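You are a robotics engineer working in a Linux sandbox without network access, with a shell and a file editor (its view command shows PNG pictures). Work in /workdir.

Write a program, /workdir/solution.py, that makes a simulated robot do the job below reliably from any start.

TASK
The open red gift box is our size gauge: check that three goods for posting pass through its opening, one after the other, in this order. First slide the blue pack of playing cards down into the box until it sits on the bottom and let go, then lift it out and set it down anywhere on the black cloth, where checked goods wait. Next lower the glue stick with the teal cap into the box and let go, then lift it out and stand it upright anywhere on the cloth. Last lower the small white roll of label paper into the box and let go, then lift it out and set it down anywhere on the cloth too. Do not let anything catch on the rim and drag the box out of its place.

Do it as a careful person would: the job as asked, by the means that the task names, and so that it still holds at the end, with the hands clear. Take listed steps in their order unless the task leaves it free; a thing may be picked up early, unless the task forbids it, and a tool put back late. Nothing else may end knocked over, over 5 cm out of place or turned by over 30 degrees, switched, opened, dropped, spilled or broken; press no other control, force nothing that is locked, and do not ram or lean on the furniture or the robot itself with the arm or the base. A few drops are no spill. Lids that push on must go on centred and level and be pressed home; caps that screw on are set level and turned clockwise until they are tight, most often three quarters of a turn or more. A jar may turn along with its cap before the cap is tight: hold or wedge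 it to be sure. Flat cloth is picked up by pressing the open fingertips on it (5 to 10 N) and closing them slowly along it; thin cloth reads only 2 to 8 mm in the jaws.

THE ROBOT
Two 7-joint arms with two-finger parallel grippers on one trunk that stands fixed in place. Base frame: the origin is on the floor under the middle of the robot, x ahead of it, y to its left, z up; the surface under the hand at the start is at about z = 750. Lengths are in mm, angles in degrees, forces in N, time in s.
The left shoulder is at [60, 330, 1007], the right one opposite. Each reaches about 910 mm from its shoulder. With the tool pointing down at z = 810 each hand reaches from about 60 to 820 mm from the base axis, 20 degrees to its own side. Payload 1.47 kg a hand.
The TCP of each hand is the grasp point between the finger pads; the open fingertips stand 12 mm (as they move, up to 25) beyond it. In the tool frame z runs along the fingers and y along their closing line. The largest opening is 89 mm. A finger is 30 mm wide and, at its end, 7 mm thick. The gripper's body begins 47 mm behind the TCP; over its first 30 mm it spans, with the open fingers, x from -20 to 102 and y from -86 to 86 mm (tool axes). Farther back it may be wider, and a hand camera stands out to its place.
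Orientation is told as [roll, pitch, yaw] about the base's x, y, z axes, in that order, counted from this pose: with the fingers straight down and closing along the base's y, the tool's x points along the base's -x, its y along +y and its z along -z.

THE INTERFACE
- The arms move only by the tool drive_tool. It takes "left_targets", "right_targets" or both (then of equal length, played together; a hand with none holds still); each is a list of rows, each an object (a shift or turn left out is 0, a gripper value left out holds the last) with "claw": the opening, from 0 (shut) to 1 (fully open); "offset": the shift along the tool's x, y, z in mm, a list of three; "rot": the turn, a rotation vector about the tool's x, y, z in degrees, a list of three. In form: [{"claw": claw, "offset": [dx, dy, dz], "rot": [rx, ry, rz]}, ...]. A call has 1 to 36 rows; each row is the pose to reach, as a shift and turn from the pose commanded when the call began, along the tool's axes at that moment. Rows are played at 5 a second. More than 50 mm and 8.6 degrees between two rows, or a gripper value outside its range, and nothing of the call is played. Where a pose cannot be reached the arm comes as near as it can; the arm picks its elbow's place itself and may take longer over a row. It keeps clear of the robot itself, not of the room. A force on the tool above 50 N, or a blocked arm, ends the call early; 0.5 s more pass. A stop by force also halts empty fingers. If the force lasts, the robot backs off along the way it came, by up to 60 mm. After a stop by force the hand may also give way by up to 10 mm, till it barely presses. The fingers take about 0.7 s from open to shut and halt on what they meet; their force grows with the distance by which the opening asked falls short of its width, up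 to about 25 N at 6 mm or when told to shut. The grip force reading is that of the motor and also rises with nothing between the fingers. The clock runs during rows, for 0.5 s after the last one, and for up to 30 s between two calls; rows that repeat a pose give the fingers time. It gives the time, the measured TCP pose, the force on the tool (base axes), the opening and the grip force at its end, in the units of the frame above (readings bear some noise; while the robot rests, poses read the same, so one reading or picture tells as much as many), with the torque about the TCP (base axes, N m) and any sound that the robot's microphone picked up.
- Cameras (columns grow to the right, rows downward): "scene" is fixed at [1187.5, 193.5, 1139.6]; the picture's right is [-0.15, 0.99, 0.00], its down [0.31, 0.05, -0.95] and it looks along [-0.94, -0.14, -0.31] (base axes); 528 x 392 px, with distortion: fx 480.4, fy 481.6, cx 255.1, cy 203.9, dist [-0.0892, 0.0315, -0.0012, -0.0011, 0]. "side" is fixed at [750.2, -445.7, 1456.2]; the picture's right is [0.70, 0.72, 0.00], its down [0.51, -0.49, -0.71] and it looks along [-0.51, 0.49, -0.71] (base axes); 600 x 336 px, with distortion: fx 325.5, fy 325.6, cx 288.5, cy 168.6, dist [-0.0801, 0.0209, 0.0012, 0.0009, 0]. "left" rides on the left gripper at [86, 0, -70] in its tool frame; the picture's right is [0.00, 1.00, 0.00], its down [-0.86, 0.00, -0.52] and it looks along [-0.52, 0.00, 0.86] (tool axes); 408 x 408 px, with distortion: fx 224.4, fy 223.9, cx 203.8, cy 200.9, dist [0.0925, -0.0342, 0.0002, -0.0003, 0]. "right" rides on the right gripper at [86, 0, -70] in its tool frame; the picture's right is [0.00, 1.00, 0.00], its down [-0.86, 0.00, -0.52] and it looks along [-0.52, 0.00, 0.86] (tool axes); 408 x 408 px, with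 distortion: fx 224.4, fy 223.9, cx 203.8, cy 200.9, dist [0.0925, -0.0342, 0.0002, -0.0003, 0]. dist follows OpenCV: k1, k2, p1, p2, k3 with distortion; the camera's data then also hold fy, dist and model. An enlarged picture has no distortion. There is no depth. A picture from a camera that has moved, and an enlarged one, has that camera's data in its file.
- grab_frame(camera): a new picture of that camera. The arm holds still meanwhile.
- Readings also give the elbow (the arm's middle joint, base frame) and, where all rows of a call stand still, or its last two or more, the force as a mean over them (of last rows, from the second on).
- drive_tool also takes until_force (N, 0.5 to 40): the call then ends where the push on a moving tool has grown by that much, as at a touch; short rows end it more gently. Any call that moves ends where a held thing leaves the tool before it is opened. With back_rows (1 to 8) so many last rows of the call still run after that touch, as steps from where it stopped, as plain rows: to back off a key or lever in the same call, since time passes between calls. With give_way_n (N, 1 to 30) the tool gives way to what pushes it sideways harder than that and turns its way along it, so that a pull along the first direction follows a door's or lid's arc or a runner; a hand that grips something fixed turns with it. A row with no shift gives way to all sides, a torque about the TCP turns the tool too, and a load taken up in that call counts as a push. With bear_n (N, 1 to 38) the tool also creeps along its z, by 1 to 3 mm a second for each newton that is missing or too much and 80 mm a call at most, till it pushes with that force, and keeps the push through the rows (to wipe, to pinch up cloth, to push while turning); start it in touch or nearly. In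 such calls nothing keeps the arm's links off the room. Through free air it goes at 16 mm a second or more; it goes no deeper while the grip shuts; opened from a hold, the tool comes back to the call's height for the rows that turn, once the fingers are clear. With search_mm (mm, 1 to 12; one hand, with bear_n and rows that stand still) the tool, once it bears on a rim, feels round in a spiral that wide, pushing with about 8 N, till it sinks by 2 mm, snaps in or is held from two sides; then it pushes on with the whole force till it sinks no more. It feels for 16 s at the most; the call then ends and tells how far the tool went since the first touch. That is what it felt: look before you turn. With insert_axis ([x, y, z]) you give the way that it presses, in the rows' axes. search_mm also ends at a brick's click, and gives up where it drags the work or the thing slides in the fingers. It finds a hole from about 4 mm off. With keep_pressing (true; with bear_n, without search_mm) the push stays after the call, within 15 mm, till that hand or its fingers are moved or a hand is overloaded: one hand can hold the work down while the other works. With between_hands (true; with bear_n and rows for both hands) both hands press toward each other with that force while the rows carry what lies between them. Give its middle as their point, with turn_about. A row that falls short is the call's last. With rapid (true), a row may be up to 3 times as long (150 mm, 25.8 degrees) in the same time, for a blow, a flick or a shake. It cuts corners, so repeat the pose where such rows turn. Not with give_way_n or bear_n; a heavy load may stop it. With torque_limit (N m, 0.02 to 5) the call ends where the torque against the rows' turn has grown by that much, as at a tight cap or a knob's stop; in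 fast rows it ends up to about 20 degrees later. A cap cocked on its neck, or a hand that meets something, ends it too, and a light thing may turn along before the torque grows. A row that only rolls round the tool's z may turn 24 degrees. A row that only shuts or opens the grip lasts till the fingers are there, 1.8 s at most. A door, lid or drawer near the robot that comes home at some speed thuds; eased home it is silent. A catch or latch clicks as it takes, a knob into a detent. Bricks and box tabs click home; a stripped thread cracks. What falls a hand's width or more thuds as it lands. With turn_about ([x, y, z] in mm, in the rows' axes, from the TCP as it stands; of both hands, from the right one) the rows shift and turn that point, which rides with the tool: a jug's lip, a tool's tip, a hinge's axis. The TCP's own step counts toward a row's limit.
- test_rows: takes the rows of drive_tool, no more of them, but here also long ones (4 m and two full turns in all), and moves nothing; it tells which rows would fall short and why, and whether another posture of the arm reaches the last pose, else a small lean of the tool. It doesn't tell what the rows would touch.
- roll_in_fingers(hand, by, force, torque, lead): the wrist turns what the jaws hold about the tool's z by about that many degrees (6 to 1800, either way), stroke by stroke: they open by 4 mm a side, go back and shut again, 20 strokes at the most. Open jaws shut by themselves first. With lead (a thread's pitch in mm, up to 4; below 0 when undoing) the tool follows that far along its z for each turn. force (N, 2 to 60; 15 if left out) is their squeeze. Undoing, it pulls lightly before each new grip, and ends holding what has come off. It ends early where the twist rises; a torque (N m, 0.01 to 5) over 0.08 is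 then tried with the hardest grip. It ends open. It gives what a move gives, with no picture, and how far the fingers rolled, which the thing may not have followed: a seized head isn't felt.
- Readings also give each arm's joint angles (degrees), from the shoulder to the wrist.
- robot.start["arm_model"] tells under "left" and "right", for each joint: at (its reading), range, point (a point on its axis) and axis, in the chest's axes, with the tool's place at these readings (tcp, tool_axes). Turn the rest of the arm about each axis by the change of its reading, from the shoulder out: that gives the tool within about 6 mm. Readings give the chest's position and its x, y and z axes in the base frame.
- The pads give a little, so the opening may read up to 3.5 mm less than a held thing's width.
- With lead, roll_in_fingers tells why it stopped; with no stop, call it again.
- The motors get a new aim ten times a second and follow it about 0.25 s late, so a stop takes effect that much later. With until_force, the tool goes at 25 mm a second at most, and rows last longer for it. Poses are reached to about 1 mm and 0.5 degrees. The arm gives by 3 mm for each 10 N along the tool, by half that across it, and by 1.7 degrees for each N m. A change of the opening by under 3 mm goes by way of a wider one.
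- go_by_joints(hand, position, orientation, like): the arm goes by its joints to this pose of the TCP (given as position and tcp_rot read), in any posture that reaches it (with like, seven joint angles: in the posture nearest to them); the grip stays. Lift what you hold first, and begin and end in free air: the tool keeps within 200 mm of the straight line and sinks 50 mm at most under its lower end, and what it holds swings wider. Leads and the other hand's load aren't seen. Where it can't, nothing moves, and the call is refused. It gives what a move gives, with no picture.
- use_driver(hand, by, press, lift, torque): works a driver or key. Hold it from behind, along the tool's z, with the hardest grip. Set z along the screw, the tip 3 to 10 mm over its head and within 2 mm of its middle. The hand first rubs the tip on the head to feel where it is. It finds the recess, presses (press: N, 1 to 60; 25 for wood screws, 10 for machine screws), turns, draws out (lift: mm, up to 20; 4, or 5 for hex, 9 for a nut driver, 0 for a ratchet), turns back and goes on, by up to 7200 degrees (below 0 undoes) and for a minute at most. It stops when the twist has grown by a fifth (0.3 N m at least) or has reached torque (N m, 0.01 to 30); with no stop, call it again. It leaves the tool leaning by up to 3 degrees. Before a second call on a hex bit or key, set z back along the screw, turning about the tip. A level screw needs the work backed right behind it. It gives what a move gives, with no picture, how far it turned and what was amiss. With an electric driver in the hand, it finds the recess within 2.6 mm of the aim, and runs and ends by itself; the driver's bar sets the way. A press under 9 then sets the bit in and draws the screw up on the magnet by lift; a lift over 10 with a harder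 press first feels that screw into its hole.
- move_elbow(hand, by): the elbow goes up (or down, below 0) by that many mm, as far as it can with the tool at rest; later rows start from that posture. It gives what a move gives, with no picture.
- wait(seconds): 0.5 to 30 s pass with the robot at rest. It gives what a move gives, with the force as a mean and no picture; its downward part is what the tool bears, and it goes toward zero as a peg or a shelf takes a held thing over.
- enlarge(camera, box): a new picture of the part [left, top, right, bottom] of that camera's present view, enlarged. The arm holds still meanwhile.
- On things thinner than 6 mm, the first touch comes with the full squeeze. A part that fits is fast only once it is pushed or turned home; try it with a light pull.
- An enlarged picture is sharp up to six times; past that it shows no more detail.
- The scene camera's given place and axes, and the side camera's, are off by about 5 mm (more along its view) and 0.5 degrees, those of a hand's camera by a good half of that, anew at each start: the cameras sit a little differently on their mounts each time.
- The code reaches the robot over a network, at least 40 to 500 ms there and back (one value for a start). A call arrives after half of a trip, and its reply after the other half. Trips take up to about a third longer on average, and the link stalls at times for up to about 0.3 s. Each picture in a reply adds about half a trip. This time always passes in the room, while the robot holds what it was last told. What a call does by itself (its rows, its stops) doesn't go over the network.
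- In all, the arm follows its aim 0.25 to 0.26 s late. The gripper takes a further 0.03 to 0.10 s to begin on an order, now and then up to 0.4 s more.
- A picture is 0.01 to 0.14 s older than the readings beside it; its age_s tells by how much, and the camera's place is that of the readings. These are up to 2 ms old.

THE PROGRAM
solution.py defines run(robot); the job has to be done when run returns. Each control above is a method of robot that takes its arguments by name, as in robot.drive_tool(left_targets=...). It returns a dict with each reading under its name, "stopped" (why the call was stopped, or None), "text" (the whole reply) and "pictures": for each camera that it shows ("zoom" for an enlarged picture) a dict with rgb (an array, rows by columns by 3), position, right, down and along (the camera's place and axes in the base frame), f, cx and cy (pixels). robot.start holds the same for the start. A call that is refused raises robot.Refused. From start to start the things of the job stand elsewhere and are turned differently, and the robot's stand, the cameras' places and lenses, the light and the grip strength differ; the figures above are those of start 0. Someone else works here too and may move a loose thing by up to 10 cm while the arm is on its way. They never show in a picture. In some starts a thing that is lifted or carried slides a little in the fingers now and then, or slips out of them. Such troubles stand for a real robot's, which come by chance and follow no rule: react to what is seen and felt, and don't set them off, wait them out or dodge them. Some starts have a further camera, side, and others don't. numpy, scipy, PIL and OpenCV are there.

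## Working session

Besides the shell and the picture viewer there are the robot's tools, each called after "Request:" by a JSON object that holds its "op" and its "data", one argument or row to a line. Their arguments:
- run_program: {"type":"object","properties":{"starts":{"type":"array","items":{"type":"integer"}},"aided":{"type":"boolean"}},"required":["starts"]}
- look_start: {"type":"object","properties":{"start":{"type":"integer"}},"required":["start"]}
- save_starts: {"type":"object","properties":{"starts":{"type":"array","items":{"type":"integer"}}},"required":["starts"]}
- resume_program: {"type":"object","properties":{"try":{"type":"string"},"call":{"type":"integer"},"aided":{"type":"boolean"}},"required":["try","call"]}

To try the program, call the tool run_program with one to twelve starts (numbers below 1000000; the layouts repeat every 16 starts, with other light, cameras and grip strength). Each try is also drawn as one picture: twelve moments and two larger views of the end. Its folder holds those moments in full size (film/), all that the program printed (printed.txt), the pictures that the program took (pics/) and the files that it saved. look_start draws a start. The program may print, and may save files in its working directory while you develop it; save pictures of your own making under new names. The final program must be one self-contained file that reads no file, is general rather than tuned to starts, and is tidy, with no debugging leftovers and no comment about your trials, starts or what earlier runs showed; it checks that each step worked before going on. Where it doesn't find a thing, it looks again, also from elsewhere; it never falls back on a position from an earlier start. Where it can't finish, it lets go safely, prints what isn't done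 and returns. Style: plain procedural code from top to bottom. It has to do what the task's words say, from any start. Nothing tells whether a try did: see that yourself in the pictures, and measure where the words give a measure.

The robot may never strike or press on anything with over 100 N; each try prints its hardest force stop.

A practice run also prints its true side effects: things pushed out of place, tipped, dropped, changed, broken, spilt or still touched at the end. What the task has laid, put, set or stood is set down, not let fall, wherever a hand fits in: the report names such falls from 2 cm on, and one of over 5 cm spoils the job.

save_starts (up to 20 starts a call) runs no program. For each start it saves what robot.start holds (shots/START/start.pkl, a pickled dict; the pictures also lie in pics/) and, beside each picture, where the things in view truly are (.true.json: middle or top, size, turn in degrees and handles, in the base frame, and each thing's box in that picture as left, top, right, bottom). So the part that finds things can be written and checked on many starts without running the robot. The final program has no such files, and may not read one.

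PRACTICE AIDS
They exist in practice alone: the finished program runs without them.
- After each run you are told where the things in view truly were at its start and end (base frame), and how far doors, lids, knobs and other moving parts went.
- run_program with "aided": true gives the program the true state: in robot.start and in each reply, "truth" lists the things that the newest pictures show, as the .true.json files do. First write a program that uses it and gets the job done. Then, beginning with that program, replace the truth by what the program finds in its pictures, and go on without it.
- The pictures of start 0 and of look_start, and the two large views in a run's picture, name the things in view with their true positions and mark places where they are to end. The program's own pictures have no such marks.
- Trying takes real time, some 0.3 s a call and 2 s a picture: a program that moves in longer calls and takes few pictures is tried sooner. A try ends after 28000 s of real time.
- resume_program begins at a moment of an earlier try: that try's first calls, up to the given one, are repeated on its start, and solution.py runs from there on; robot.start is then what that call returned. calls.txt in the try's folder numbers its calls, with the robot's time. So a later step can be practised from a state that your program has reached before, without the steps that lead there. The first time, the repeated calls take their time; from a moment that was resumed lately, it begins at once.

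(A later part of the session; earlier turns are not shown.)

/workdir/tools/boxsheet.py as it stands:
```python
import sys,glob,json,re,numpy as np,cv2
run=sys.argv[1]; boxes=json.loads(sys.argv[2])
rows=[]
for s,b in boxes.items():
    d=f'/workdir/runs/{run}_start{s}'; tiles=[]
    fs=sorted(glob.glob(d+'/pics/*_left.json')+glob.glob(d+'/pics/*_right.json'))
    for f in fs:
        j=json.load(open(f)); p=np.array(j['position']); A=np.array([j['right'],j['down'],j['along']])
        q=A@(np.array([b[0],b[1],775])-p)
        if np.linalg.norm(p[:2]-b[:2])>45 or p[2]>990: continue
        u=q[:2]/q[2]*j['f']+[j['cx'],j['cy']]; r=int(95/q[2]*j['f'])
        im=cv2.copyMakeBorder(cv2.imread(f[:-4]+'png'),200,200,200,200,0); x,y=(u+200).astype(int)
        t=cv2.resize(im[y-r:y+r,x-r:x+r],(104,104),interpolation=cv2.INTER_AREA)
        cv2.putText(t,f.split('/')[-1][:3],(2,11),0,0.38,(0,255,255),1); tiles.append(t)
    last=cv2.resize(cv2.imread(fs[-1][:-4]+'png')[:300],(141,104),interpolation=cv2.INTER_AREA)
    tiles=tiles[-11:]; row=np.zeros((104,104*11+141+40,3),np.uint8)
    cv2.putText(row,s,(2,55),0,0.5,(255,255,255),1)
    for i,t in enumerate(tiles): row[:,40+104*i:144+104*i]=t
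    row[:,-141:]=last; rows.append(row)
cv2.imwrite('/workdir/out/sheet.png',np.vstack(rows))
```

Request:
{"op": "run_program", "data": {
  "starts": [230,231,232,233,234,235,236,237,238,239,240,241]
}}

```text
start 230: the program ran to its end; ended at 288 s after 155 calls; force stops 0; side effects: none; picture: runs/027_start230/film.png
truly, at the start (base frame, mm): pack of cards middle [411.0, -112.0, 759.0], turned 115.0 degrees; gift box top [463.0, 74.0, 754.0], turned 171.0 degrees; work cloth middle [717.0, -189.0, 751.0]; glue stick middle [394.0, -229.0, 798.0], turned 79.0 degrees; gift box middle [463.0, 74.0, 771.0], turned 171.0 degrees; thermal label roll middle [353.0, 410.0, 766.0], turned -95.0 degrees; checked sticker pack middle [756.0, 140.0, 777.0], turned -135.0 degrees; rosebud sticker pack middle [765.0, 153.0, 777.0], turned -135.0 degrees; star sticker book middle [764.0, 139.0, 775.0], turned -135.0 degrees; posy sticker pack middle [768.0, 146.0, 778.0], turned -135.0 degrees; tulip sticker pack middle [766.0, 158.0, 776.0], turned -135.0 degrees; night sticker pack middle [764.0, 165.0, 771.0], turned -135.0 degrees; lilac sticker pack middle [761.0, 168.0, 769.0], turned -135.0 degrees; pond sticker pack middle [761.0, 170.0, 769.0], turned -135.0 degrees; sprig sticker pack middle [770.0, 153.0, 776.0], turned -135.0 degrees; pebble sticker pack middle [777.0, 103.0, 783.0], turned -135.0 degrees
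truly, at the end (base frame, mm): pack of cards middle [659.0, -300.0, 761.0], turned 138.0 degrees; gift box top [463.0, 74.0, 754.0], turned 171.0 degrees; work cloth middle [717.0, -189.0, 751.0]; glue stick middle [665.0, -155.0, 800.0], turned 67.0 degrees; gift box middle [463.0, 74.0, 771.0], turned 171.0 degrees; thermal label roll middle [631.0, -35.0, 767.0], turned 162.0 degrees; pen case lid middle [811.0, -96.0, 772.0], turned to -0.0 degrees (shut 0.0, open 115.0); pen case middle [811.0, -96.0, 757.0], turned -90.0 degrees; eraser middle [889.0, -80.0, 756.0], turned -72.0 degrees; mini glue bottle middle [878.0, -33.0, 761.0], turned -156.0 degrees; rosy sticker pack middle [788.0, 89.0, 789.0], turned -135.0 degrees; wide cloud washi tape middle [962.0, -38.0, 829.0], turned -72.0 degrees; mini memo pad middle [912.0, -78.0, 755.0], turned -72.0 degrees; landscape sticker pack middle [792.0, 96.0, 788.0], turned -135.0 degrees; memo block middle [875.0, -9.0, 752.0], turned -164.0 degrees; wash washi tape middle [892.0, 62.0, 823.0], turned 102.0 degrees
truly, parts that move: pen case lid turns from 0 (shut) to 115 (open) degrees: -0 at the start, -0 to -0 on the way, -0 at the end; resin lamp switch slides from 0 (shut) to 12 (open) mm: 0 at the start, 0 to 0 on the way, 0 at the end; resin lamp drawer slides from 0 (shut) to 105 (open) mm: 0 at the start, 0 to 0 on the way, 0 at the end
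All three goods have passed through the box and wait on the cloth.

start 231: the program ran to its end; ended at 275 s after 135 calls; force stops 0; side effects: none; picture: runs/027_start231/film.png
truly, at the start (base frame, mm): pack of cards middle [455.0, -193.0, 759.0], turned 55.0 degrees; gift box top [313.0, 60.0, 754.0], turned 30.0 degrees; work cloth middle [667.0, -139.0, 751.0]; glue stick middle [320.0, -336.0, 798.0], turned -106.0 degrees; gift box middle [313.0, 60.0, 771.0], turned 30.0 degrees; thermal label roll middle [337.0, 174.0, 766.0], turned -10.0 degrees; checked sticker pack middle [706.0, 190.0, 777.0], turned -135.0 degrees; pebble sticker pack middle [727.0, 153.0, 783.0], turned -135.0 degrees; star sticker book middle [714.0, 189.0, 775.0], turned -135.0 degrees; rosy sticker pack middle [738.0, 139.0, 789.0], turned -135.0 degrees; posy sticker pack middle [718.0, 196.0, 778.0], turned -135.0 degrees; rosebud sticker pack middle [715.0, 203.0, 777.0], turned -135.0 degrees; tulip sticker pack middle [716.0, 208.0, 776.0], turned -135.0 degrees; landscape sticker pack middle [742.0, 146.0, 788.0], turned -135.0 degrees; toadstool sticker book middle [726.0, 177.0, 776.0], turned -135.0 degrees; bunny sticker pack middle [733.0, 184.0, 784.0], turned -135.0 degrees
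truly, at the end (base frame, mm): pack of cards middle [615.0, -246.0, 761.0], turned -7.0 degrees; gift box top [313.0, 60.0, 754.0], turned 30.0 degrees; work cloth middle [667.0, -139.0, 751.0]; glue stick middle [620.0, -108.0, 800.0], turned -66.0 degrees; gift box middle [313.0, 60.0, 771.0], turned 30.0 degrees; thermal label roll middle [581.0, 16.0, 767.0], turned -136.0 degrees; pen case lid middle [761.0, -46.0, 772.0], turned to -0.0 degrees (shut 0.0, open 115.0); pen case middle [761.0, -46.0, 757.0], turned -90.0 degrees; eraser middle [839.0, -30.0, 756.0], turned -72.0 degrees; mini glue bottle middle [828.0, 17.0, 761.0], turned -156.0 degrees; mini memo pad middle [862.0, -28.0, 755.0], turned -72.0 degrees; open-fronted desk box middle [919.0, -87.0, 782.0], turned -91.0 degrees; memo block middle [825.0, 41.0, 752.0], turned -164.0 degrees; wide cloud washi tape middle [912.0, 12.0, 829.0], turned -72.0 degrees; memo flag pack middle [791.0, 76.0, 751.0], turned -161.0 degrees; rosy sticker pack middle [738.0, 139.0, 789.0], turned -135.0 degrees
truly, parts that move: pen case lid turns from 0 (shut) to 115 (open) degrees: -0 at the start, -0 to -0 on the way, -0 at the end; resin lamp drawer slides from 0 (shut) to 105 (open) mm: 0 at the start, 0 to 0 on the way, 0 at the end
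All three goods have passed through the box and wait on the cloth.

start 232: the program ran to its end; ended at 368 s after 198 calls; force stops 0; side effects: none; picture: runs/027_start232/film.png
truly, at the start (base frame, mm): pack of cards middle [457.0, -300.0, 759.0], turned -59.0 degrees; gift box top [491.0, 147.0, 754.0], turned 93.0 degrees; work cloth middle [667.0, -189.0, 751.0]; glue stick middle [301.0, -91.0, 798.0], turned 11.0 degrees; gift box middle [491.0, 147.0, 771.0], turned 93.0 degrees; thermal label roll middle [380.0, 159.0, 766.0], turned -32.0 degrees; checked sticker pack middle [706.0, 140.0, 777.0], turned -135.0 degrees; rosebud sticker pack middle [715.0, 153.0, 777.0], turned -135.0 degrees; tulip sticker pack middle [716.0, 158.0, 776.0], turned -135.0 degrees; pond sticker pack middle [711.0, 170.0, 769.0], turned -135.0 degrees; lilac sticker pack middle [711.0, 168.0, 769.0], turned -135.0 degrees; night sticker pack middle [714.0, 165.0, 771.0], turned -135.0 degrees; posy sticker pack middle [718.0, 146.0, 778.0], turned -135.0 degrees; star sticker book middle [714.0, 139.0, 775.0], turned -135.0 degrees; sprig sticker pack middle [720.0, 153.0, 776.0], turned -135.0 degrees; bunny sticker pack middle [733.0, 134.0, 784.0], turned -135.0 degrees
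truly, at the end (base frame, mm): pack of cards middle [605.0, -300.0, 761.0], turned -132.0 degrees; gift box top [491.0, 147.0, 754.0], turned 93.0 degrees; work cloth middle [667.0, -189.0, 751.0]; glue stick middle [621.0, -159.0, 800.0], turned 60.0 degrees; gift box middle [491.0, 147.0, 771.0], turned 93.0 degrees; thermal label roll middle [581.0, -36.0, 767.0], turned -140.0 degrees; pen case lid middle [761.0, -96.0, 772.0], turned to -0.0 degrees (shut 0.0, open 115.0); pen case middle [761.0, -96.0, 757.0], turned -90.0 degrees; eraser middle [839.0, -80.0, 756.0], turned -72.0 degrees; mini glue bottle middle [828.0, -33.0, 761.0], turned -156.0 degrees; rosy sticker pack middle [738.0, 89.0, 789.0], turned -135.0 degrees; narrow dotted washi tape middle [841.0, 49.0, 813.0], turned -59.0 degrees; wide cloud washi tape middle [912.0, -38.0, 829.0], turned -72.0 degrees; mini memo pad middle [862.0, -78.0, 755.0], turned -72.0 degrees; landscape sticker pack middle [742.0, 96.0, 788.0], turned -135.0 degrees; memo block middle [825.0, -9.0, 752.0], turned -164.0 degrees
truly, parts that move: pen case lid turns from 0 (shut) to 115 (open) degrees: -0 at the start, -0 to -0 on the way, -0 at the end; resin lamp switch slides from 0 (shut) to 12 (open) mm: 0 at the start, 0 to 0 on the way, 0 at the end; resin lamp drawer slides from 0 (shut) to 105 (open) mm: 0 at the start, 0 to 0 on the way, 0 at the end
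Setback: the glue stick slipped out of the fingers
Setback: the fingers met something above the label roll
All three goods have passed through the box and wait on the cloth.

start 233: the program ran to its end; ended at 392 s after 194 calls; force stops 0; side effects: none; picture: runs/027_start233/film.png
truly, at the start (base frame, mm): pack of cards middle [389.0, -237.0, 759.0], turned 69.0 degrees; gift box top [538.0, 305.0, 754.0], turned -12.0 degrees; work cloth middle [767.0, -139.0, 751.0]; glue stick middle [581.0, -340.0, 798.0], turned 156.0 degrees; gift box middle [538.0, 305.0, 771.0], turned -12.0 degrees; thermal label roll middle [507.0, 430.0, 766.0], turned -6.0 degrees
truly, at the end (base frame, mm): pack of cards middle [710.0, -245.0, 761.0], turned 113.0 degrees; gift box top [538.0, 305.0, 754.0], turned -12.0 degrees; work cloth middle [767.0, -139.0, 751.0]; glue stick middle [671.0, 26.0, 800.0], turned -142.0 degrees; gift box middle [538.0, 305.0, 771.0], turned -12.0 degrees; thermal label roll middle [705.0, -101.0, 767.0], turned -56.0 degrees; pen case lid middle [861.0, -46.0, 772.0], turned to -0.0 degrees (shut 0.0, open 115.0); pen case middle [861.0, -46.0, 757.0], turned -90.0 degrees; eraser middle [939.0, -30.0, 756.0], turned -72.0 degrees; mini glue bottle middle [928.0, 17.0, 761.0], turned -156.0 degrees; mini memo pad middle [962.0, -28.0, 755.0], turned -72.0 degrees; open-fronted desk box middle [1019.0, -87.0, 782.0], turned -91.0 degrees; memo block middle [925.0, 41.0, 752.0], turned -164.0 degrees; wide cloud washi tape middle [1012.0, 12.0, 829.0], turned -72.0 degrees; rosy sticker pack middle [838.0, 139.0, 789.0], turned -135.0 degrees; memo flag pack middle [891.0, 76.0, 751.0], turned -161.0 degrees
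truly, parts that move: pen case lid turns from 0 (shut) to 115 (open) degrees: -0 at the start, -0 to -0 on the way, -0 at the end; resin lamp switch slides from 0 (shut) to 12 (open) mm: 0 at the start, 0 to 0 on the way, 0 at the end; resin lamp drawer slides from 0 (shut) to 105 (open) mm: 0 at the start, 0 to 0 on the way, 0 at the end
Setback: the pack of cards is not where it was a moment ago
All three goods have passed through the box and wait on the cloth.

start 234: the program ran to its end; ended at 263 s after 142 calls; force stops 0; side effects: none; picture: runs/027_start234/film.png
truly, at the start (base frame, mm): pack of cards middle [453.0, -255.0, 759.0], turned 35.0 degrees; gift box top [409.0, 71.0, 754.0], turned -64.0 degrees; work cloth middle [717.0, -189.0, 751.0]; glue stick middle [349.0, -211.0, 798.0], turned 53.0 degrees; gift box middle [409.0, 71.0, 771.0], turned -64.0 degrees; thermal label roll middle [456.0, 431.0, 766.0], turned 103.0 degrees
truly, at the end (base frame, mm): pack of cards middle [657.0, -300.0, 761.0], turned 78.0 degrees; gift box top [409.0, 71.0, 754.0], turned -64.0 degrees; work cloth middle [717.0, -189.0, 751.0]; glue stick middle [668.0, -159.0, 800.0], turned 52.0 degrees; gift box middle [409.0, 71.0, 771.0], turned -64.0 degrees; thermal label roll middle [630.0, -35.0, 767.0], turned -18.0 degrees; pen case lid middle [811.0, -96.0, 772.0], turned to -0.0 degrees (shut 0.0, open 115.0); pen case middle [811.0, -96.0, 757.0], turned -90.0 degrees; eraser middle [889.0, -80.0, 756.0], turned -72.0 degrees; mini glue bottle middle [878.0, -33.0, 761.0], turned -156.0 degrees; mini memo pad middle [912.0, -78.0, 755.0], turned -72.0 degrees; open-fronted desk box middle [969.0, -137.0, 782.0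], turned -91.0 degrees; memo block middle [875.0, -9.0, 752.0], turned -164.0 degrees; wide cloud washi tape middle [962.0, -38.0, 829.0], turned -72.0 degrees; memo flag pack middle [841.0, 26.0, 751.0], turned -161.0 degrees; rosy sticker pack middle [788.0, 89.0, 789.0], turned -135.0 degrees
truly, parts that move: pen case lid turns from 0 (shut) to 115 (open) degrees: -0 at the start, -0 to -0 on the way, -0 at the end; resin lamp switch slides from 0 (shut) to 12 (open) mm: 0 at the start, 0 to 0 on the way, 0 at the end; resin lamp drawer slides from 0 (shut) to 105 (open) mm: 0 at the start, 0 to 0 on the way, 0 at the end
All three goods have passed through the box and wait on the cloth.

start 235: the program ran to its end; ended at 381 s after 170 calls; force stops 0; side effects: none; picture: runs/027_start235/film.png
truly, at the start (base frame, mm): pack of cards middle [322.0, -67.0, 759.0], turned -159.0 degrees; gift box top [462.0, 162.0, 754.0], turned -85.0 degrees; work cloth middle [667.0, -139.0, 751.0]; glue stick middle [289.0, -391.0, 798.0], turned 40.0 degrees; gift box middle [462.0, 162.0, 771.0], turned -85.0 degrees; thermal label roll middle [488.0, 445.0, 766.0], turned 8.0 degrees; checked sticker pack middle [706.0, 190.0, 777.0], turned -135.0 degrees; star sticker book middle [714.0, 189.0, 775.0], turned -135.0 degrees; rosebud sticker pack middle [715.0, 203.0, 777.0], turned -135.0 degrees; posy sticker pack middle [718.0, 196.0, 778.0], turned -135.0 degrees; tulip sticker pack middle [716.0, 208.0, 776.0], turned -135.0 degrees; pebble sticker pack middle [727.0, 153.0, 783.0], turned -135.0 degrees; night sticker pack middle [714.0, 215.0, 771.0], turned -135.0 degrees; lilac sticker pack middle [711.0, 218.0, 769.0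], turned -135.0 degrees; pond sticker pack middle [711.0, 220.0, 769.0], turned -135.0 degrees; toadstool sticker book middle [726.0, 177.0, 776.0], turned -135.0 degrees
truly, at the end (base frame, mm): pack of cards middle [612.0, -251.0, 761.0], turned -127.0 degrees; gift box top [462.0, 162.0, 754.0], turned -85.0 degrees; work cloth middle [667.0, -139.0, 751.0]; glue stick middle [619.0, -19.0, 800.0], turned 121.0 degrees; gift box middle [462.0, 162.0, 771.0], turned -85.0 degrees; thermal label roll middle [596.0, -97.0, 767.0], turned -84.0 degrees; pen case lid middle [761.0, -46.0, 772.0], turned to -0.0 degrees (shut 0.0, open 115.0); pen case middle [761.0, -46.0, 757.0], turned -90.0 degrees; eraser middle [839.0, -30.0, 756.0], turned -72.0 degrees; open-fronted desk box middle [919.0, -87.0, 782.0], turned -91.0 degrees; mini memo pad middle [862.0, -28.0, 755.0], turned -72.0 degrees; mini glue bottle middle [828.0, 17.0, 761.0], turned -156.0 degrees; wide cloud washi tape middle [912.0, 12.0, 829.0], turned -72.0 degrees; memo block middle [825.0, 41.0, 752.0], turned -164.0 degrees; wide moss washi tape middle [890.0, 47.0, 809.0], turned -95.0 degrees; memo flag pack middle [791.0, 76.0, 751.0], turned -161.0 degrees
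truly, parts that move: pen case lid turns from 0 (shut) to 115 (open) degrees: -0 at the start, -0 to -0 on the way, -0 at the end; resin lamp drawer slides from 0 (shut) to 105 (open) mm: 0 at the start, 0 to 0 on the way, 0 at the end
Setback: the pack of cards slipped out of the fingers
Setback: the glue stick slipped out of the fingers
All three goods have passed through the box and wait on the cloth.

start 236: the program ran to its end; ended at 330 s after 163 calls; force stops 0; side effects: none; picture: runs/027_start236/film.png
truly, at the start (base frame, mm): pack of cards middle [352.0, -163.0, 759.0], turned -38.0 degrees; gift box top [353.0, 115.0, 754.0], turned 59.0 degrees; work cloth middle [667.0, -139.0, 751.0]; glue stick middle [397.0, -391.0, 798.0], turned 16.0 degrees; gift box middle [353.0, 115.0, 771.0], turned 59.0 degrees; thermal label roll middle [345.0, 508.0, 766.0], turned -42.0 degrees; checked sticker pack middle [706.0, 190.0, 777.0], turned -135.0 degrees; star sticker book middle [714.0, 189.0, 775.0], turned -135.0 degrees; rosebud sticker pack middle [715.0, 203.0, 777.0], turned -135.0 degrees; posy sticker pack middle [718.0, 196.0, 778.0], turned -135.0 degrees; tulip sticker pack middle [716.0, 208.0, 776.0], turned -135.0 degrees; pebble sticker pack middle [727.0, 153.0, 783.0], turned -135.0 degrees; night sticker pack middle [714.0, 215.0, 771.0], turned -135.0 degrees; lilac sticker pack middle [711.0, 218.0, 769.0], turned -135.0 degrees; pond sticker pack middle [711.0, 220.0, 769.0], turned -135.0 degrees; sprig sticker pack middle [720.0, 203.0, 776.0], turned -135.0 degrees
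truly, at the end (base frame, mm): pack of cards middle [617.0, -257.0, 761.0], turned 23.0 degrees; gift box top [353.0, 115.0, 754.0], turned 59.0 degrees; work cloth middle [667.0, -139.0, 751.0]; glue stick middle [615.0, -115.0, 800.0], turned 23.0 degrees; gift box middle [353.0, 115.0, 771.0], turned 59.0 degrees; thermal label roll middle [582.0, 10.0, 767.0], turned 163.0 degrees; pen case lid middle [761.0, -46.0, 772.0], turned to -0.0 degrees (shut 0.0, open 115.0); pen case middle [761.0, -46.0, 757.0], turned -90.0 degrees; rosy sticker pack middle [738.0, 139.0, 789.0], turned -135.0 degrees; landscape sticker pack middle [742.0, 146.0, 788.0], turned -135.0 degrees; pebble sticker pack middle [727.0, 153.0, 783.0], turned -135.0 degrees; bunny sticker book middle [754.0, 149.0, 779.0], turned -135.0 degrees; memo flag pack middle [791.0, 76.0, 751.0], turned -161.0 degrees; bear sticker book middle [739.0, 164.0, 777.0], turned -135.0 degrees; eraser middle [839.0, -30.0, 756.0], turned -72.0 degrees; vine sticker pack middle [771.0, 147.0, 785.0], turned -135.0 degrees
truly, parts that move: pen case lid turns from 0 (shut) to 115 (open) degrees: -0 at the start, -0 to -0 on the way, -0 at the end; resin lamp drawer slides from 0 (shut) to 105 (open) mm: 0 at the start, 0 to 0 on the way, 0 at the end
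All three goods have passed through the box and wait on the cloth.

start 237: the program ran to its end; ended at 301 s after 154 calls; force stops 0; side effects: none; picture: runs/027_start237/film.png
truly, at the start (base frame, mm): pack of cards middle [462.0, -88.0, 759.0], turned -83.0 degrees; gift box top [387.0, 50.0, 754.0], turned 22.0 degrees; work cloth middle [667.0, -139.0, 751.0]; glue stick middle [343.0, -168.0, 798.0], turned 87.0 degrees; gift box middle [387.0, 50.0, 771.0], turned 22.0 degrees; thermal label roll middle [451.0, 253.0, 766.0], turned -128.0 degrees; checked sticker pack middle [706.0, 190.0, 777.0], turned -135.0 degrees; rosebud sticker pack middle [715.0, 203.0, 777.0], turned -135.0 degrees; star sticker book middle [714.0, 189.0, 775.0], turned -135.0 degrees; posy sticker pack middle [718.0, 196.0, 778.0], turned -135.0 degrees; tulip sticker pack middle [716.0, 208.0, 776.0], turned -135.0 degrees; night sticker pack middle [714.0, 215.0, 771.0], turned -135.0 degrees; lilac sticker pack middle [711.0, 218.0, 769.0], turned -135.0 degrees; pond sticker pack middle [711.0, 220.0, 769.0], turned -135.0 degrees; sprig sticker pack middle [720.0, 203.0, 776.0], turned -135.0 degrees; pebble sticker pack middle [727.0, 153.0, 783.0], turned -135.0 degrees
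truly, at the end (base frame, mm): pack of cards middle [616.0, -245.0, 761.0], turned -6.0 degrees; gift box top [387.0, 50.0, 754.0], turned 22.0 degrees; work cloth middle [667.0, -139.0, 751.0]; glue stick middle [620.0, -105.0, 800.0], turned 54.0 degrees; gift box middle [387.0, 50.0, 771.0], turned 22.0 degrees; thermal label roll middle [582.0, 14.0, 767.0], turned 164.0 degrees; pen case lid middle [761.0, -46.0, 772.0], turned to -0.0 degrees (shut 0.0, open 115.0); pen case middle [761.0, -46.0, 757.0], turned -90.0 degrees; rosy sticker pack middle [738.0, 139.0, 789.0], turned -135.0 degrees; pebble sticker pack middle [727.0, 153.0, 783.0], turned -135.0 degrees; landscape sticker pack middle [742.0, 146.0, 788.0], turned -135.0 degrees; checked sticker pack middle [706.0, 190.0, 777.0], turned -135.0 degrees; bunny sticker book middle [754.0, 149.0, 779.0], turned -135.0 degrees; bear sticker book middle [739.0, 164.0, 777.0], turned -135.0 degrees; toadstool sticker book middle [726.0, 177.0, 776.0], turned -135.0 degrees; star sticker book middle [714.0, 189.0, 775.0], turned -135.0 degrees
truly, parts that move: pen case lid turns from 0 (shut) to 115 (open) degrees: -0 at the start, -0 to -0 on the way, -0 at the end; resin lamp drawer slides from 0 (shut) to 105 (open) mm: 0 at the start, 0 to 0 on the way, 0 at the end
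Setback: the pack of cards slipped out of the fingers
All three goods have passed through the box and wait on the cloth.

start 238: the program ran to its end; ended at 308 s after 162 calls; force stops 0; side effects: none; picture: runs/027_start238/film.png
truly, at the start (base frame, mm): pack of cards middle [457.0, -67.0, 759.0], turned 167.0 degrees; gift box top [498.0, 77.0, 754.0], turned 76.0 degrees; work cloth middle [717.0, -139.0, 751.0]; glue stick middle [485.0, -401.0, 798.0], turned 98.0 degrees; gift box middle [498.0, 77.0, 771.0], turned 76.0 degrees; thermal label roll middle [446.0, 505.0, 766.0], turned 170.0 degrees
truly, at the end (base frame, mm): pack of cards middle [655.0, -6.0, 761.0], turned 16.0 degrees; gift box top [498.0, 77.0, 754.0], turned 76.0 degrees; work cloth middle [717.0, -139.0, 751.0]; glue stick middle [651.0, -255.0, 800.0], turned 150.0 degrees; gift box middle [498.0, 77.0, 771.0], turned 76.0 degrees; thermal label roll middle [701.0, -125.0, 767.0], turned -27.0 degrees; pen case lid middle [811.0, -46.0, 772.0], turned to -0.0 degrees (shut 0.0, open 115.0); pen case middle [811.0, -46.0, 757.0], turned -90.0 degrees; rosy sticker pack middle [788.0, 139.0, 789.0], turned -135.0 degrees; landscape sticker pack middle [792.0, 146.0, 788.0], turned -135.0 degrees; pebble sticker pack middle [777.0, 153.0, 783.0], turned -135.0 degrees; eraser middle [889.0, -30.0, 756.0], turned -72.0 degrees; mini glue bottle middle [878.0, 17.0, 761.0], turned -156.0 degrees; memo flag pack middle [841.0, 76.0, 751.0], turned -161.0 degrees; wash washi tape middle [892.0, 112.0, 823.0], turned 102.0 degrees; vine sticker pack middle [821.0, 147.0, 785.0], turned -135.0 degrees
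truly, parts that move: pen case lid turns from 0 (shut) to 115 (open) degrees: -0 at the start, -0 to -0 on the way, -0 at the end; resin lamp switch slides from 0 (shut) to 12 (open) mm: 0 at the start, 0 to 0 on the way, 0 at the end; resin lamp drawer slides from 0 (shut) to 105 (open) mm: 0 at the start, 0 to 0 on the way, 0 at the end
All three goods have passed through the box and wait on the cloth.

start 239: the program ran to its end; ended at 305 s after 141 calls; force stops 0; side effects: none; picture: runs/027_start239/film.png
truly, at the start (base frame, mm): pack of cards middle [268.0, -70.0, 759.0], turned -21.0 degrees; gift box top [445.0, 218.0, 754.0], turned 166.0 degrees; work cloth middle [617.0, -89.0, 751.0]; glue stick middle [445.0, -18.0, 798.0], turned -75.0 degrees; gift box middle [445.0, 218.0, 771.0], turned 166.0 degrees; thermal label roll middle [351.0, 500.0, 766.0], turned 107.0 degrees; pen case lid middle [711.0, 4.0, 772.0], turned to -0.0 degrees (shut 0.0, open 115.0); pen case middle [711.0, 4.0, 757.0], turned -90.0 degrees; rosy sticker pack middle [688.0, 189.0, 789.0], turned -135.0 degrees; pebble sticker pack middle [677.0, 203.0, 783.0], turned -135.0 degrees; landscape sticker pack middle [692.0, 196.0, 788.0], turned -135.0 degrees; bunny sticker book middle [704.0, 199.0, 779.0], turned -135.0 degrees; checked sticker pack middle [656.0, 240.0, 777.0], turned -135.0 degrees; bear sticker book middle [689.0, 214.0, 777.0], turned -135.0 degrees; toadstool sticker book middle [676.0, 227.0, 776.0], turned -135.0 degrees; memo flag pack middle [741.0, 126.0, 751.0], turned -161.0 degrees
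truly, at the end (base frame, mm): pack of cards middle [569.0, -122.0, 761.0], turned -27.0 degrees; gift box top [445.0, 218.0, 754.0], turned 166.0 degrees; work cloth middle [617.0, -89.0, 751.0]; glue stick middle [565.0, 34.0, 800.0], turned -76.0 degrees; gift box middle [445.0, 218.0, 771.0], turned 166.0 degrees; thermal label roll middle [632.0, -34.0, 767.0], turned -167.0 degrees; pen case lid middle [711.0, 4.0, 772.0], turned to -0.0 degrees (shut 0.0, open 115.0); pen case middle [711.0, 4.0, 757.0], turned -90.0 degrees; eraser middle [789.0, 20.0, 756.0], turned -72.0 degrees; open-fronted desk box middle [869.0, -37.0, 782.0], turned -91.0 degrees; mini memo pad middle [812.0, 22.0, 755.0], turned -72.0 degrees; mini glue bottle middle [778.0, 67.0, 761.0], turned -156.0 degrees; wide cloud washi tape middle [862.0, 62.0, 829.0], turned -72.0 degrees; memo block middle [775.0, 91.0, 752.0], turned -164.0 degrees; wide moss washi tape middle [840.0, 97.0, 809.0], turned -95.0 degrees; wide garden washi tape middle [866.0, 99.0, 838.0], turned -110.0 degrees
truly, parts that move: pen case lid turns from 0 (shut) to 115 (open) degrees: -0 at the start, -0 to -0 on the way, -0 at the end
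All three goods have passed through the box and wait on the cloth.

start 240: the program ran to its end; ended at 303 s after 151 calls; force stops 0; side effects: none; picture: runs/027_start240/film.png
truly, at the start (base frame, mm): pack of cards middle [464.0, -29.0, 759.0], turned -4.0 degrees; gift box top [444.0, 118.0, 754.0], turned 100.0 degrees; work cloth middle [667.0, -89.0, 751.0]; glue stick middle [325.0, -118.0, 798.0], turned 27.0 degrees; gift box middle [444.0, 118.0, 771.0], turned 100.0 degrees; thermal label roll middle [357.0, 321.0, 766.0], turned -59.0 degrees; checked sticker pack middle [706.0, 240.0, 777.0], turned -135.0 degrees; rosebud sticker pack middle [715.0, 253.0, 777.0], turned -135.0 degrees; star sticker book middle [715.0, 239.0, 775.0], turned -135.0 degrees; posy sticker pack middle [718.0, 246.0, 778.0], turned -135.0 degrees; tulip sticker pack middle [716.0, 258.0, 776.0], turned -135.0 degrees; lilac sticker pack middle [711.0, 268.0, 769.0], turned -135.0 degrees; night sticker pack middle [714.0, 265.0, 771.0], turned -135.0 degrees; pond sticker pack middle [711.0, 270.0, 769.0], turned -135.0 degrees; sprig sticker pack middle [720.0, 253.0, 776.0], turned -135.0 degrees; pebble sticker pack middle [727.0, 203.0, 783.0], turned -135.0 degrees
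truly, at the end (base frame, mm): pack of cards middle [606.0, -194.0, 761.0], turned 59.0 degrees; gift box top [444.0, 118.0, 754.0], turned 100.0 degrees; work cloth middle [667.0, -89.0, 751.0]; glue stick middle [618.0, -56.0, 800.0], turned 38.0 degrees; gift box middle [444.0, 118.0, 771.0], turned 100.0 degrees; thermal label roll middle [668.0, 31.0, 767.0], turned -161.0 degrees; pen case lid middle [761.0, 4.0, 772.0], turned to -0.0 degrees (shut 0.0, open 115.0); pen case middle [761.0, 4.0, 757.0], turned -90.0 degrees; mini glue bottle middle [828.0, 67.0, 761.0], turned -156.0 degrees; open-fronted desk box middle [919.0, -37.0, 782.0], turned -91.0 degrees; memo block middle [825.0, 91.0, 752.0], turned -164.0 degrees; rosy sticker pack middle [738.0, 189.0, 789.0], turned -135.0 degrees; memo flag pack middle [791.0, 126.0, 751.0], turned -161.0 degrees; wide cloud washi tape middle [912.0, 62.0, 829.0], turned -72.0 degrees; landscape sticker pack middle [742.0, 196.0, 788.0], turned -135.0 degrees; narrow dotted washi tape middle [841.0, 149.0, 813.0], turned -59.0 degrees
truly, parts that move: pen case lid turns from 0 (shut) to 115 (open) degrees: -0 at the start, -0 to -0 on the way, -0 at the end; resin lamp switch slides from 0 (shut) to 12 (open) mm: 0 at the start, 0 to 0 on the way, 0 at the end; resin lamp drawer slides from 0 (shut) to 105 (open) mm: 0 at the start, 0 to 0 on the way, 0 at the end
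Setback: the pack of cards slipped out of the fingers
All three goods have passed through the box and wait on the cloth.

start 241: the program ran to its end; ended at 318 s after 163 calls; force stops 0; side effects: none; picture: runs/027_start241/film.png
truly, at the start (base frame, mm): pack of cards middle [382.0, -39.0, 759.0], turned 54.0 degrees; gift box top [308.0, 127.0, 754.0], turned -155.0 degrees; work cloth middle [667.0, -139.0, 751.0]; glue stick middle [296.0, -52.0, 798.0], turned -104.0 degrees; gift box middle [308.0, 127.0, 771.0], turned -155.0 degrees; thermal label roll middle [357.0, 442.0, 766.0], turned 122.0 degrees; pen case lid middle [761.0, -46.0, 772.0], turned to -0.0 degrees (shut 0.0, open 115.0); checked sticker pack middle [706.0, 190.0, 777.0], turned -135.0 degrees; rosebud sticker pack middle [715.0, 203.0, 777.0], turned -135.0 degrees; star sticker book middle [714.0, 189.0, 775.0], turned -135.0 degrees; tulip sticker pack middle [716.0, 208.0, 776.0], turned -135.0 degrees; posy sticker pack middle [718.0, 196.0, 778.0], turned -135.0 degrees; pen case middle [761.0, -46.0, 757.0], turned -90.0 degrees; night sticker pack middle [714.0, 215.0, 771.0], turned -135.0 degrees; lilac sticker pack middle [711.0, 218.0, 769.0], turned -135.0 degrees; pond sticker pack middle [711.0, 220.0, 769.0], turned -135.0 degrees
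truly, at the end (base frame, mm): pack of cards middle [615.0, -246.0, 761.0], turned -36.0 degrees; gift box top [308.0, 127.0, 754.0], turned -155.0 degrees; work cloth middle [667.0, -139.0, 751.0]; glue stick middle [617.0, -19.0, 800.0], turned -94.0 degrees; gift box middle [308.0, 127.0, 771.0], turned -155.0 degrees; thermal label roll middle [600.0, -91.0, 767.0], turned -113.0 degrees; pen case lid middle [761.0, -46.0, 772.0], turned to -0.0 degrees (shut 0.0, open 115.0); pen case middle [761.0, -46.0, 757.0], turned -90.0 degrees; eraser middle [839.0, -30.0, 756.0], turned -72.0 degrees; mini glue bottle middle [828.0, 17.0, 761.0], turned -156.0 degrees; mini memo pad middle [862.0, -28.0, 755.0], turned -72.0 degrees; open-fronted desk box middle [919.0, -87.0, 782.0], turned -91.0 degrees; memo block middle [825.0, 41.0, 752.0], turned -164.0 degrees; wide cloud washi tape middle [912.0, 12.0, 829.0], turned -72.0 degrees; memo flag pack middle [791.0, 76.0, 751.0], turned -161.0 degrees; rosy sticker pack middle [738.0, 139.0, 789.0], turned -135.0 degrees
truly, parts that move: pen case lid turns from 0 (shut) to 115 (open) degrees: -0 at the start, -0 to -0 on the way, -0 at the end; resin lamp drawer slides from 0 (shut) to 105 (open) mm: 0 at the start, 0 to 0 on the way, 0 at the end
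Setback: the pack of cards is not where it was a moment ago
Setback: the pack of cards slipped out of the fingers
All three goods have passed through the box and wait on the cloth.
```

```bash
cd /workdir && cmp solution.py runs/027_start241/solution.py && echo same_as_tested; grep -h Setback runs/027_start*/printed.txt | sort | uniq -c; grep -l slipped runs/027_start*/printed.txt | wc -l; grep -n "#" solution.py | grep -v -- "-----" | cut -c1-130; python3 tools/boxsheet.py 027 '{"230":[463,74],"231":[313,60],"232":[491,147],"233":[538,305],"234":[409,71],"235":[462,162],"236":[353,115],"237":[387,50],"238":[498,77],"239":[445,218],"240":[444,118],"241":[308,127]}'
```

```text
same_as_tested
      1 Setback: the fingers met something above the label roll
      2 Setback: the glue stick slipped out of the fingers
      2 Setback: the pack of cards is not where it was a moment ago
      4 Setback: the pack of cards slipped out of the fingers
5
67:# Convex parts of each thing about its middle, with the colour that each part shows.
78:# The ways each thing can rest: its axes, and the turn after which it looks the same.
86:# First guesses at how a fallen good leans on the box, as turns from lying flat.
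92:# The colour that gives each thing away, and the least and most of it that a view shows, in square mm.
241:    # The parts are stacked along the thing's z, and nearer ones hide farther ones.
576:    # A load can slide by as much as it stands above the fingertips.
703:        # Against the white lining, the glue stick shows too little of itself to tell a swing.
959:        # The middle of the pads' ends goes to the chosen point of the thing.
991:        # What rolls moves half as far as the fingertips, whose end must stay over it.
1046:        # Bare wood between the things and the cloth is certain to be table top.
1077:        # A load that slips should not fall on another good.
1127:    # A thing that a new look has found at the very place that a glance doubted needs no second glance.
```

View /workdir/out/sheet.png

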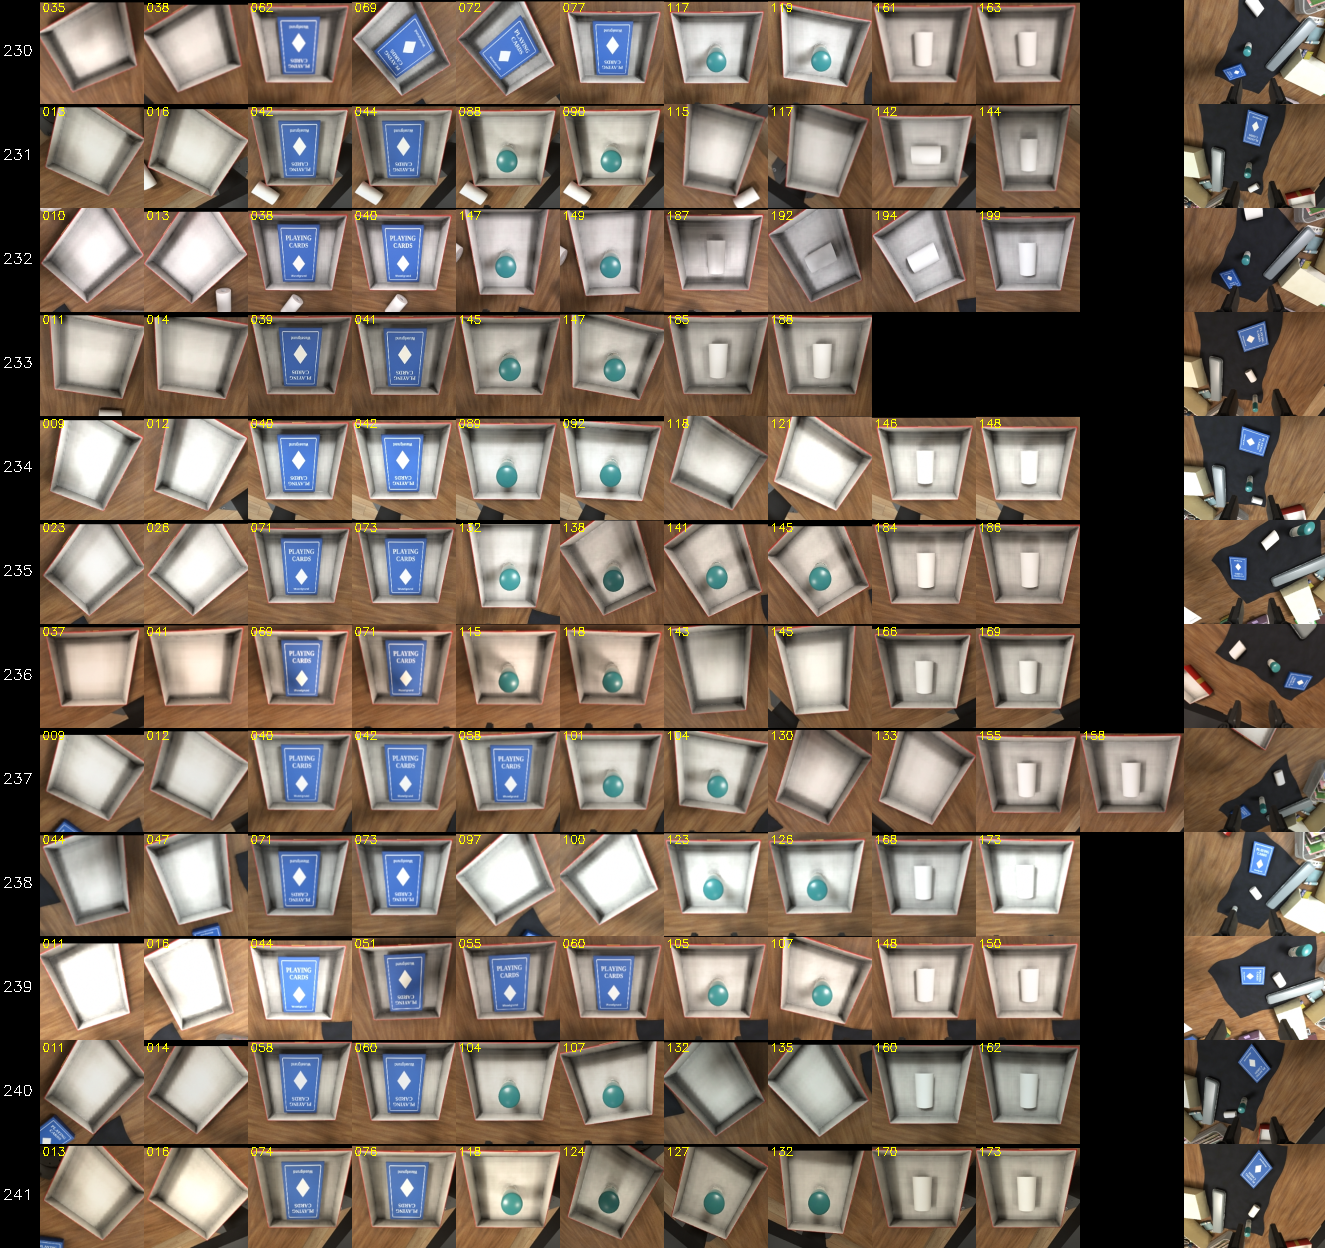

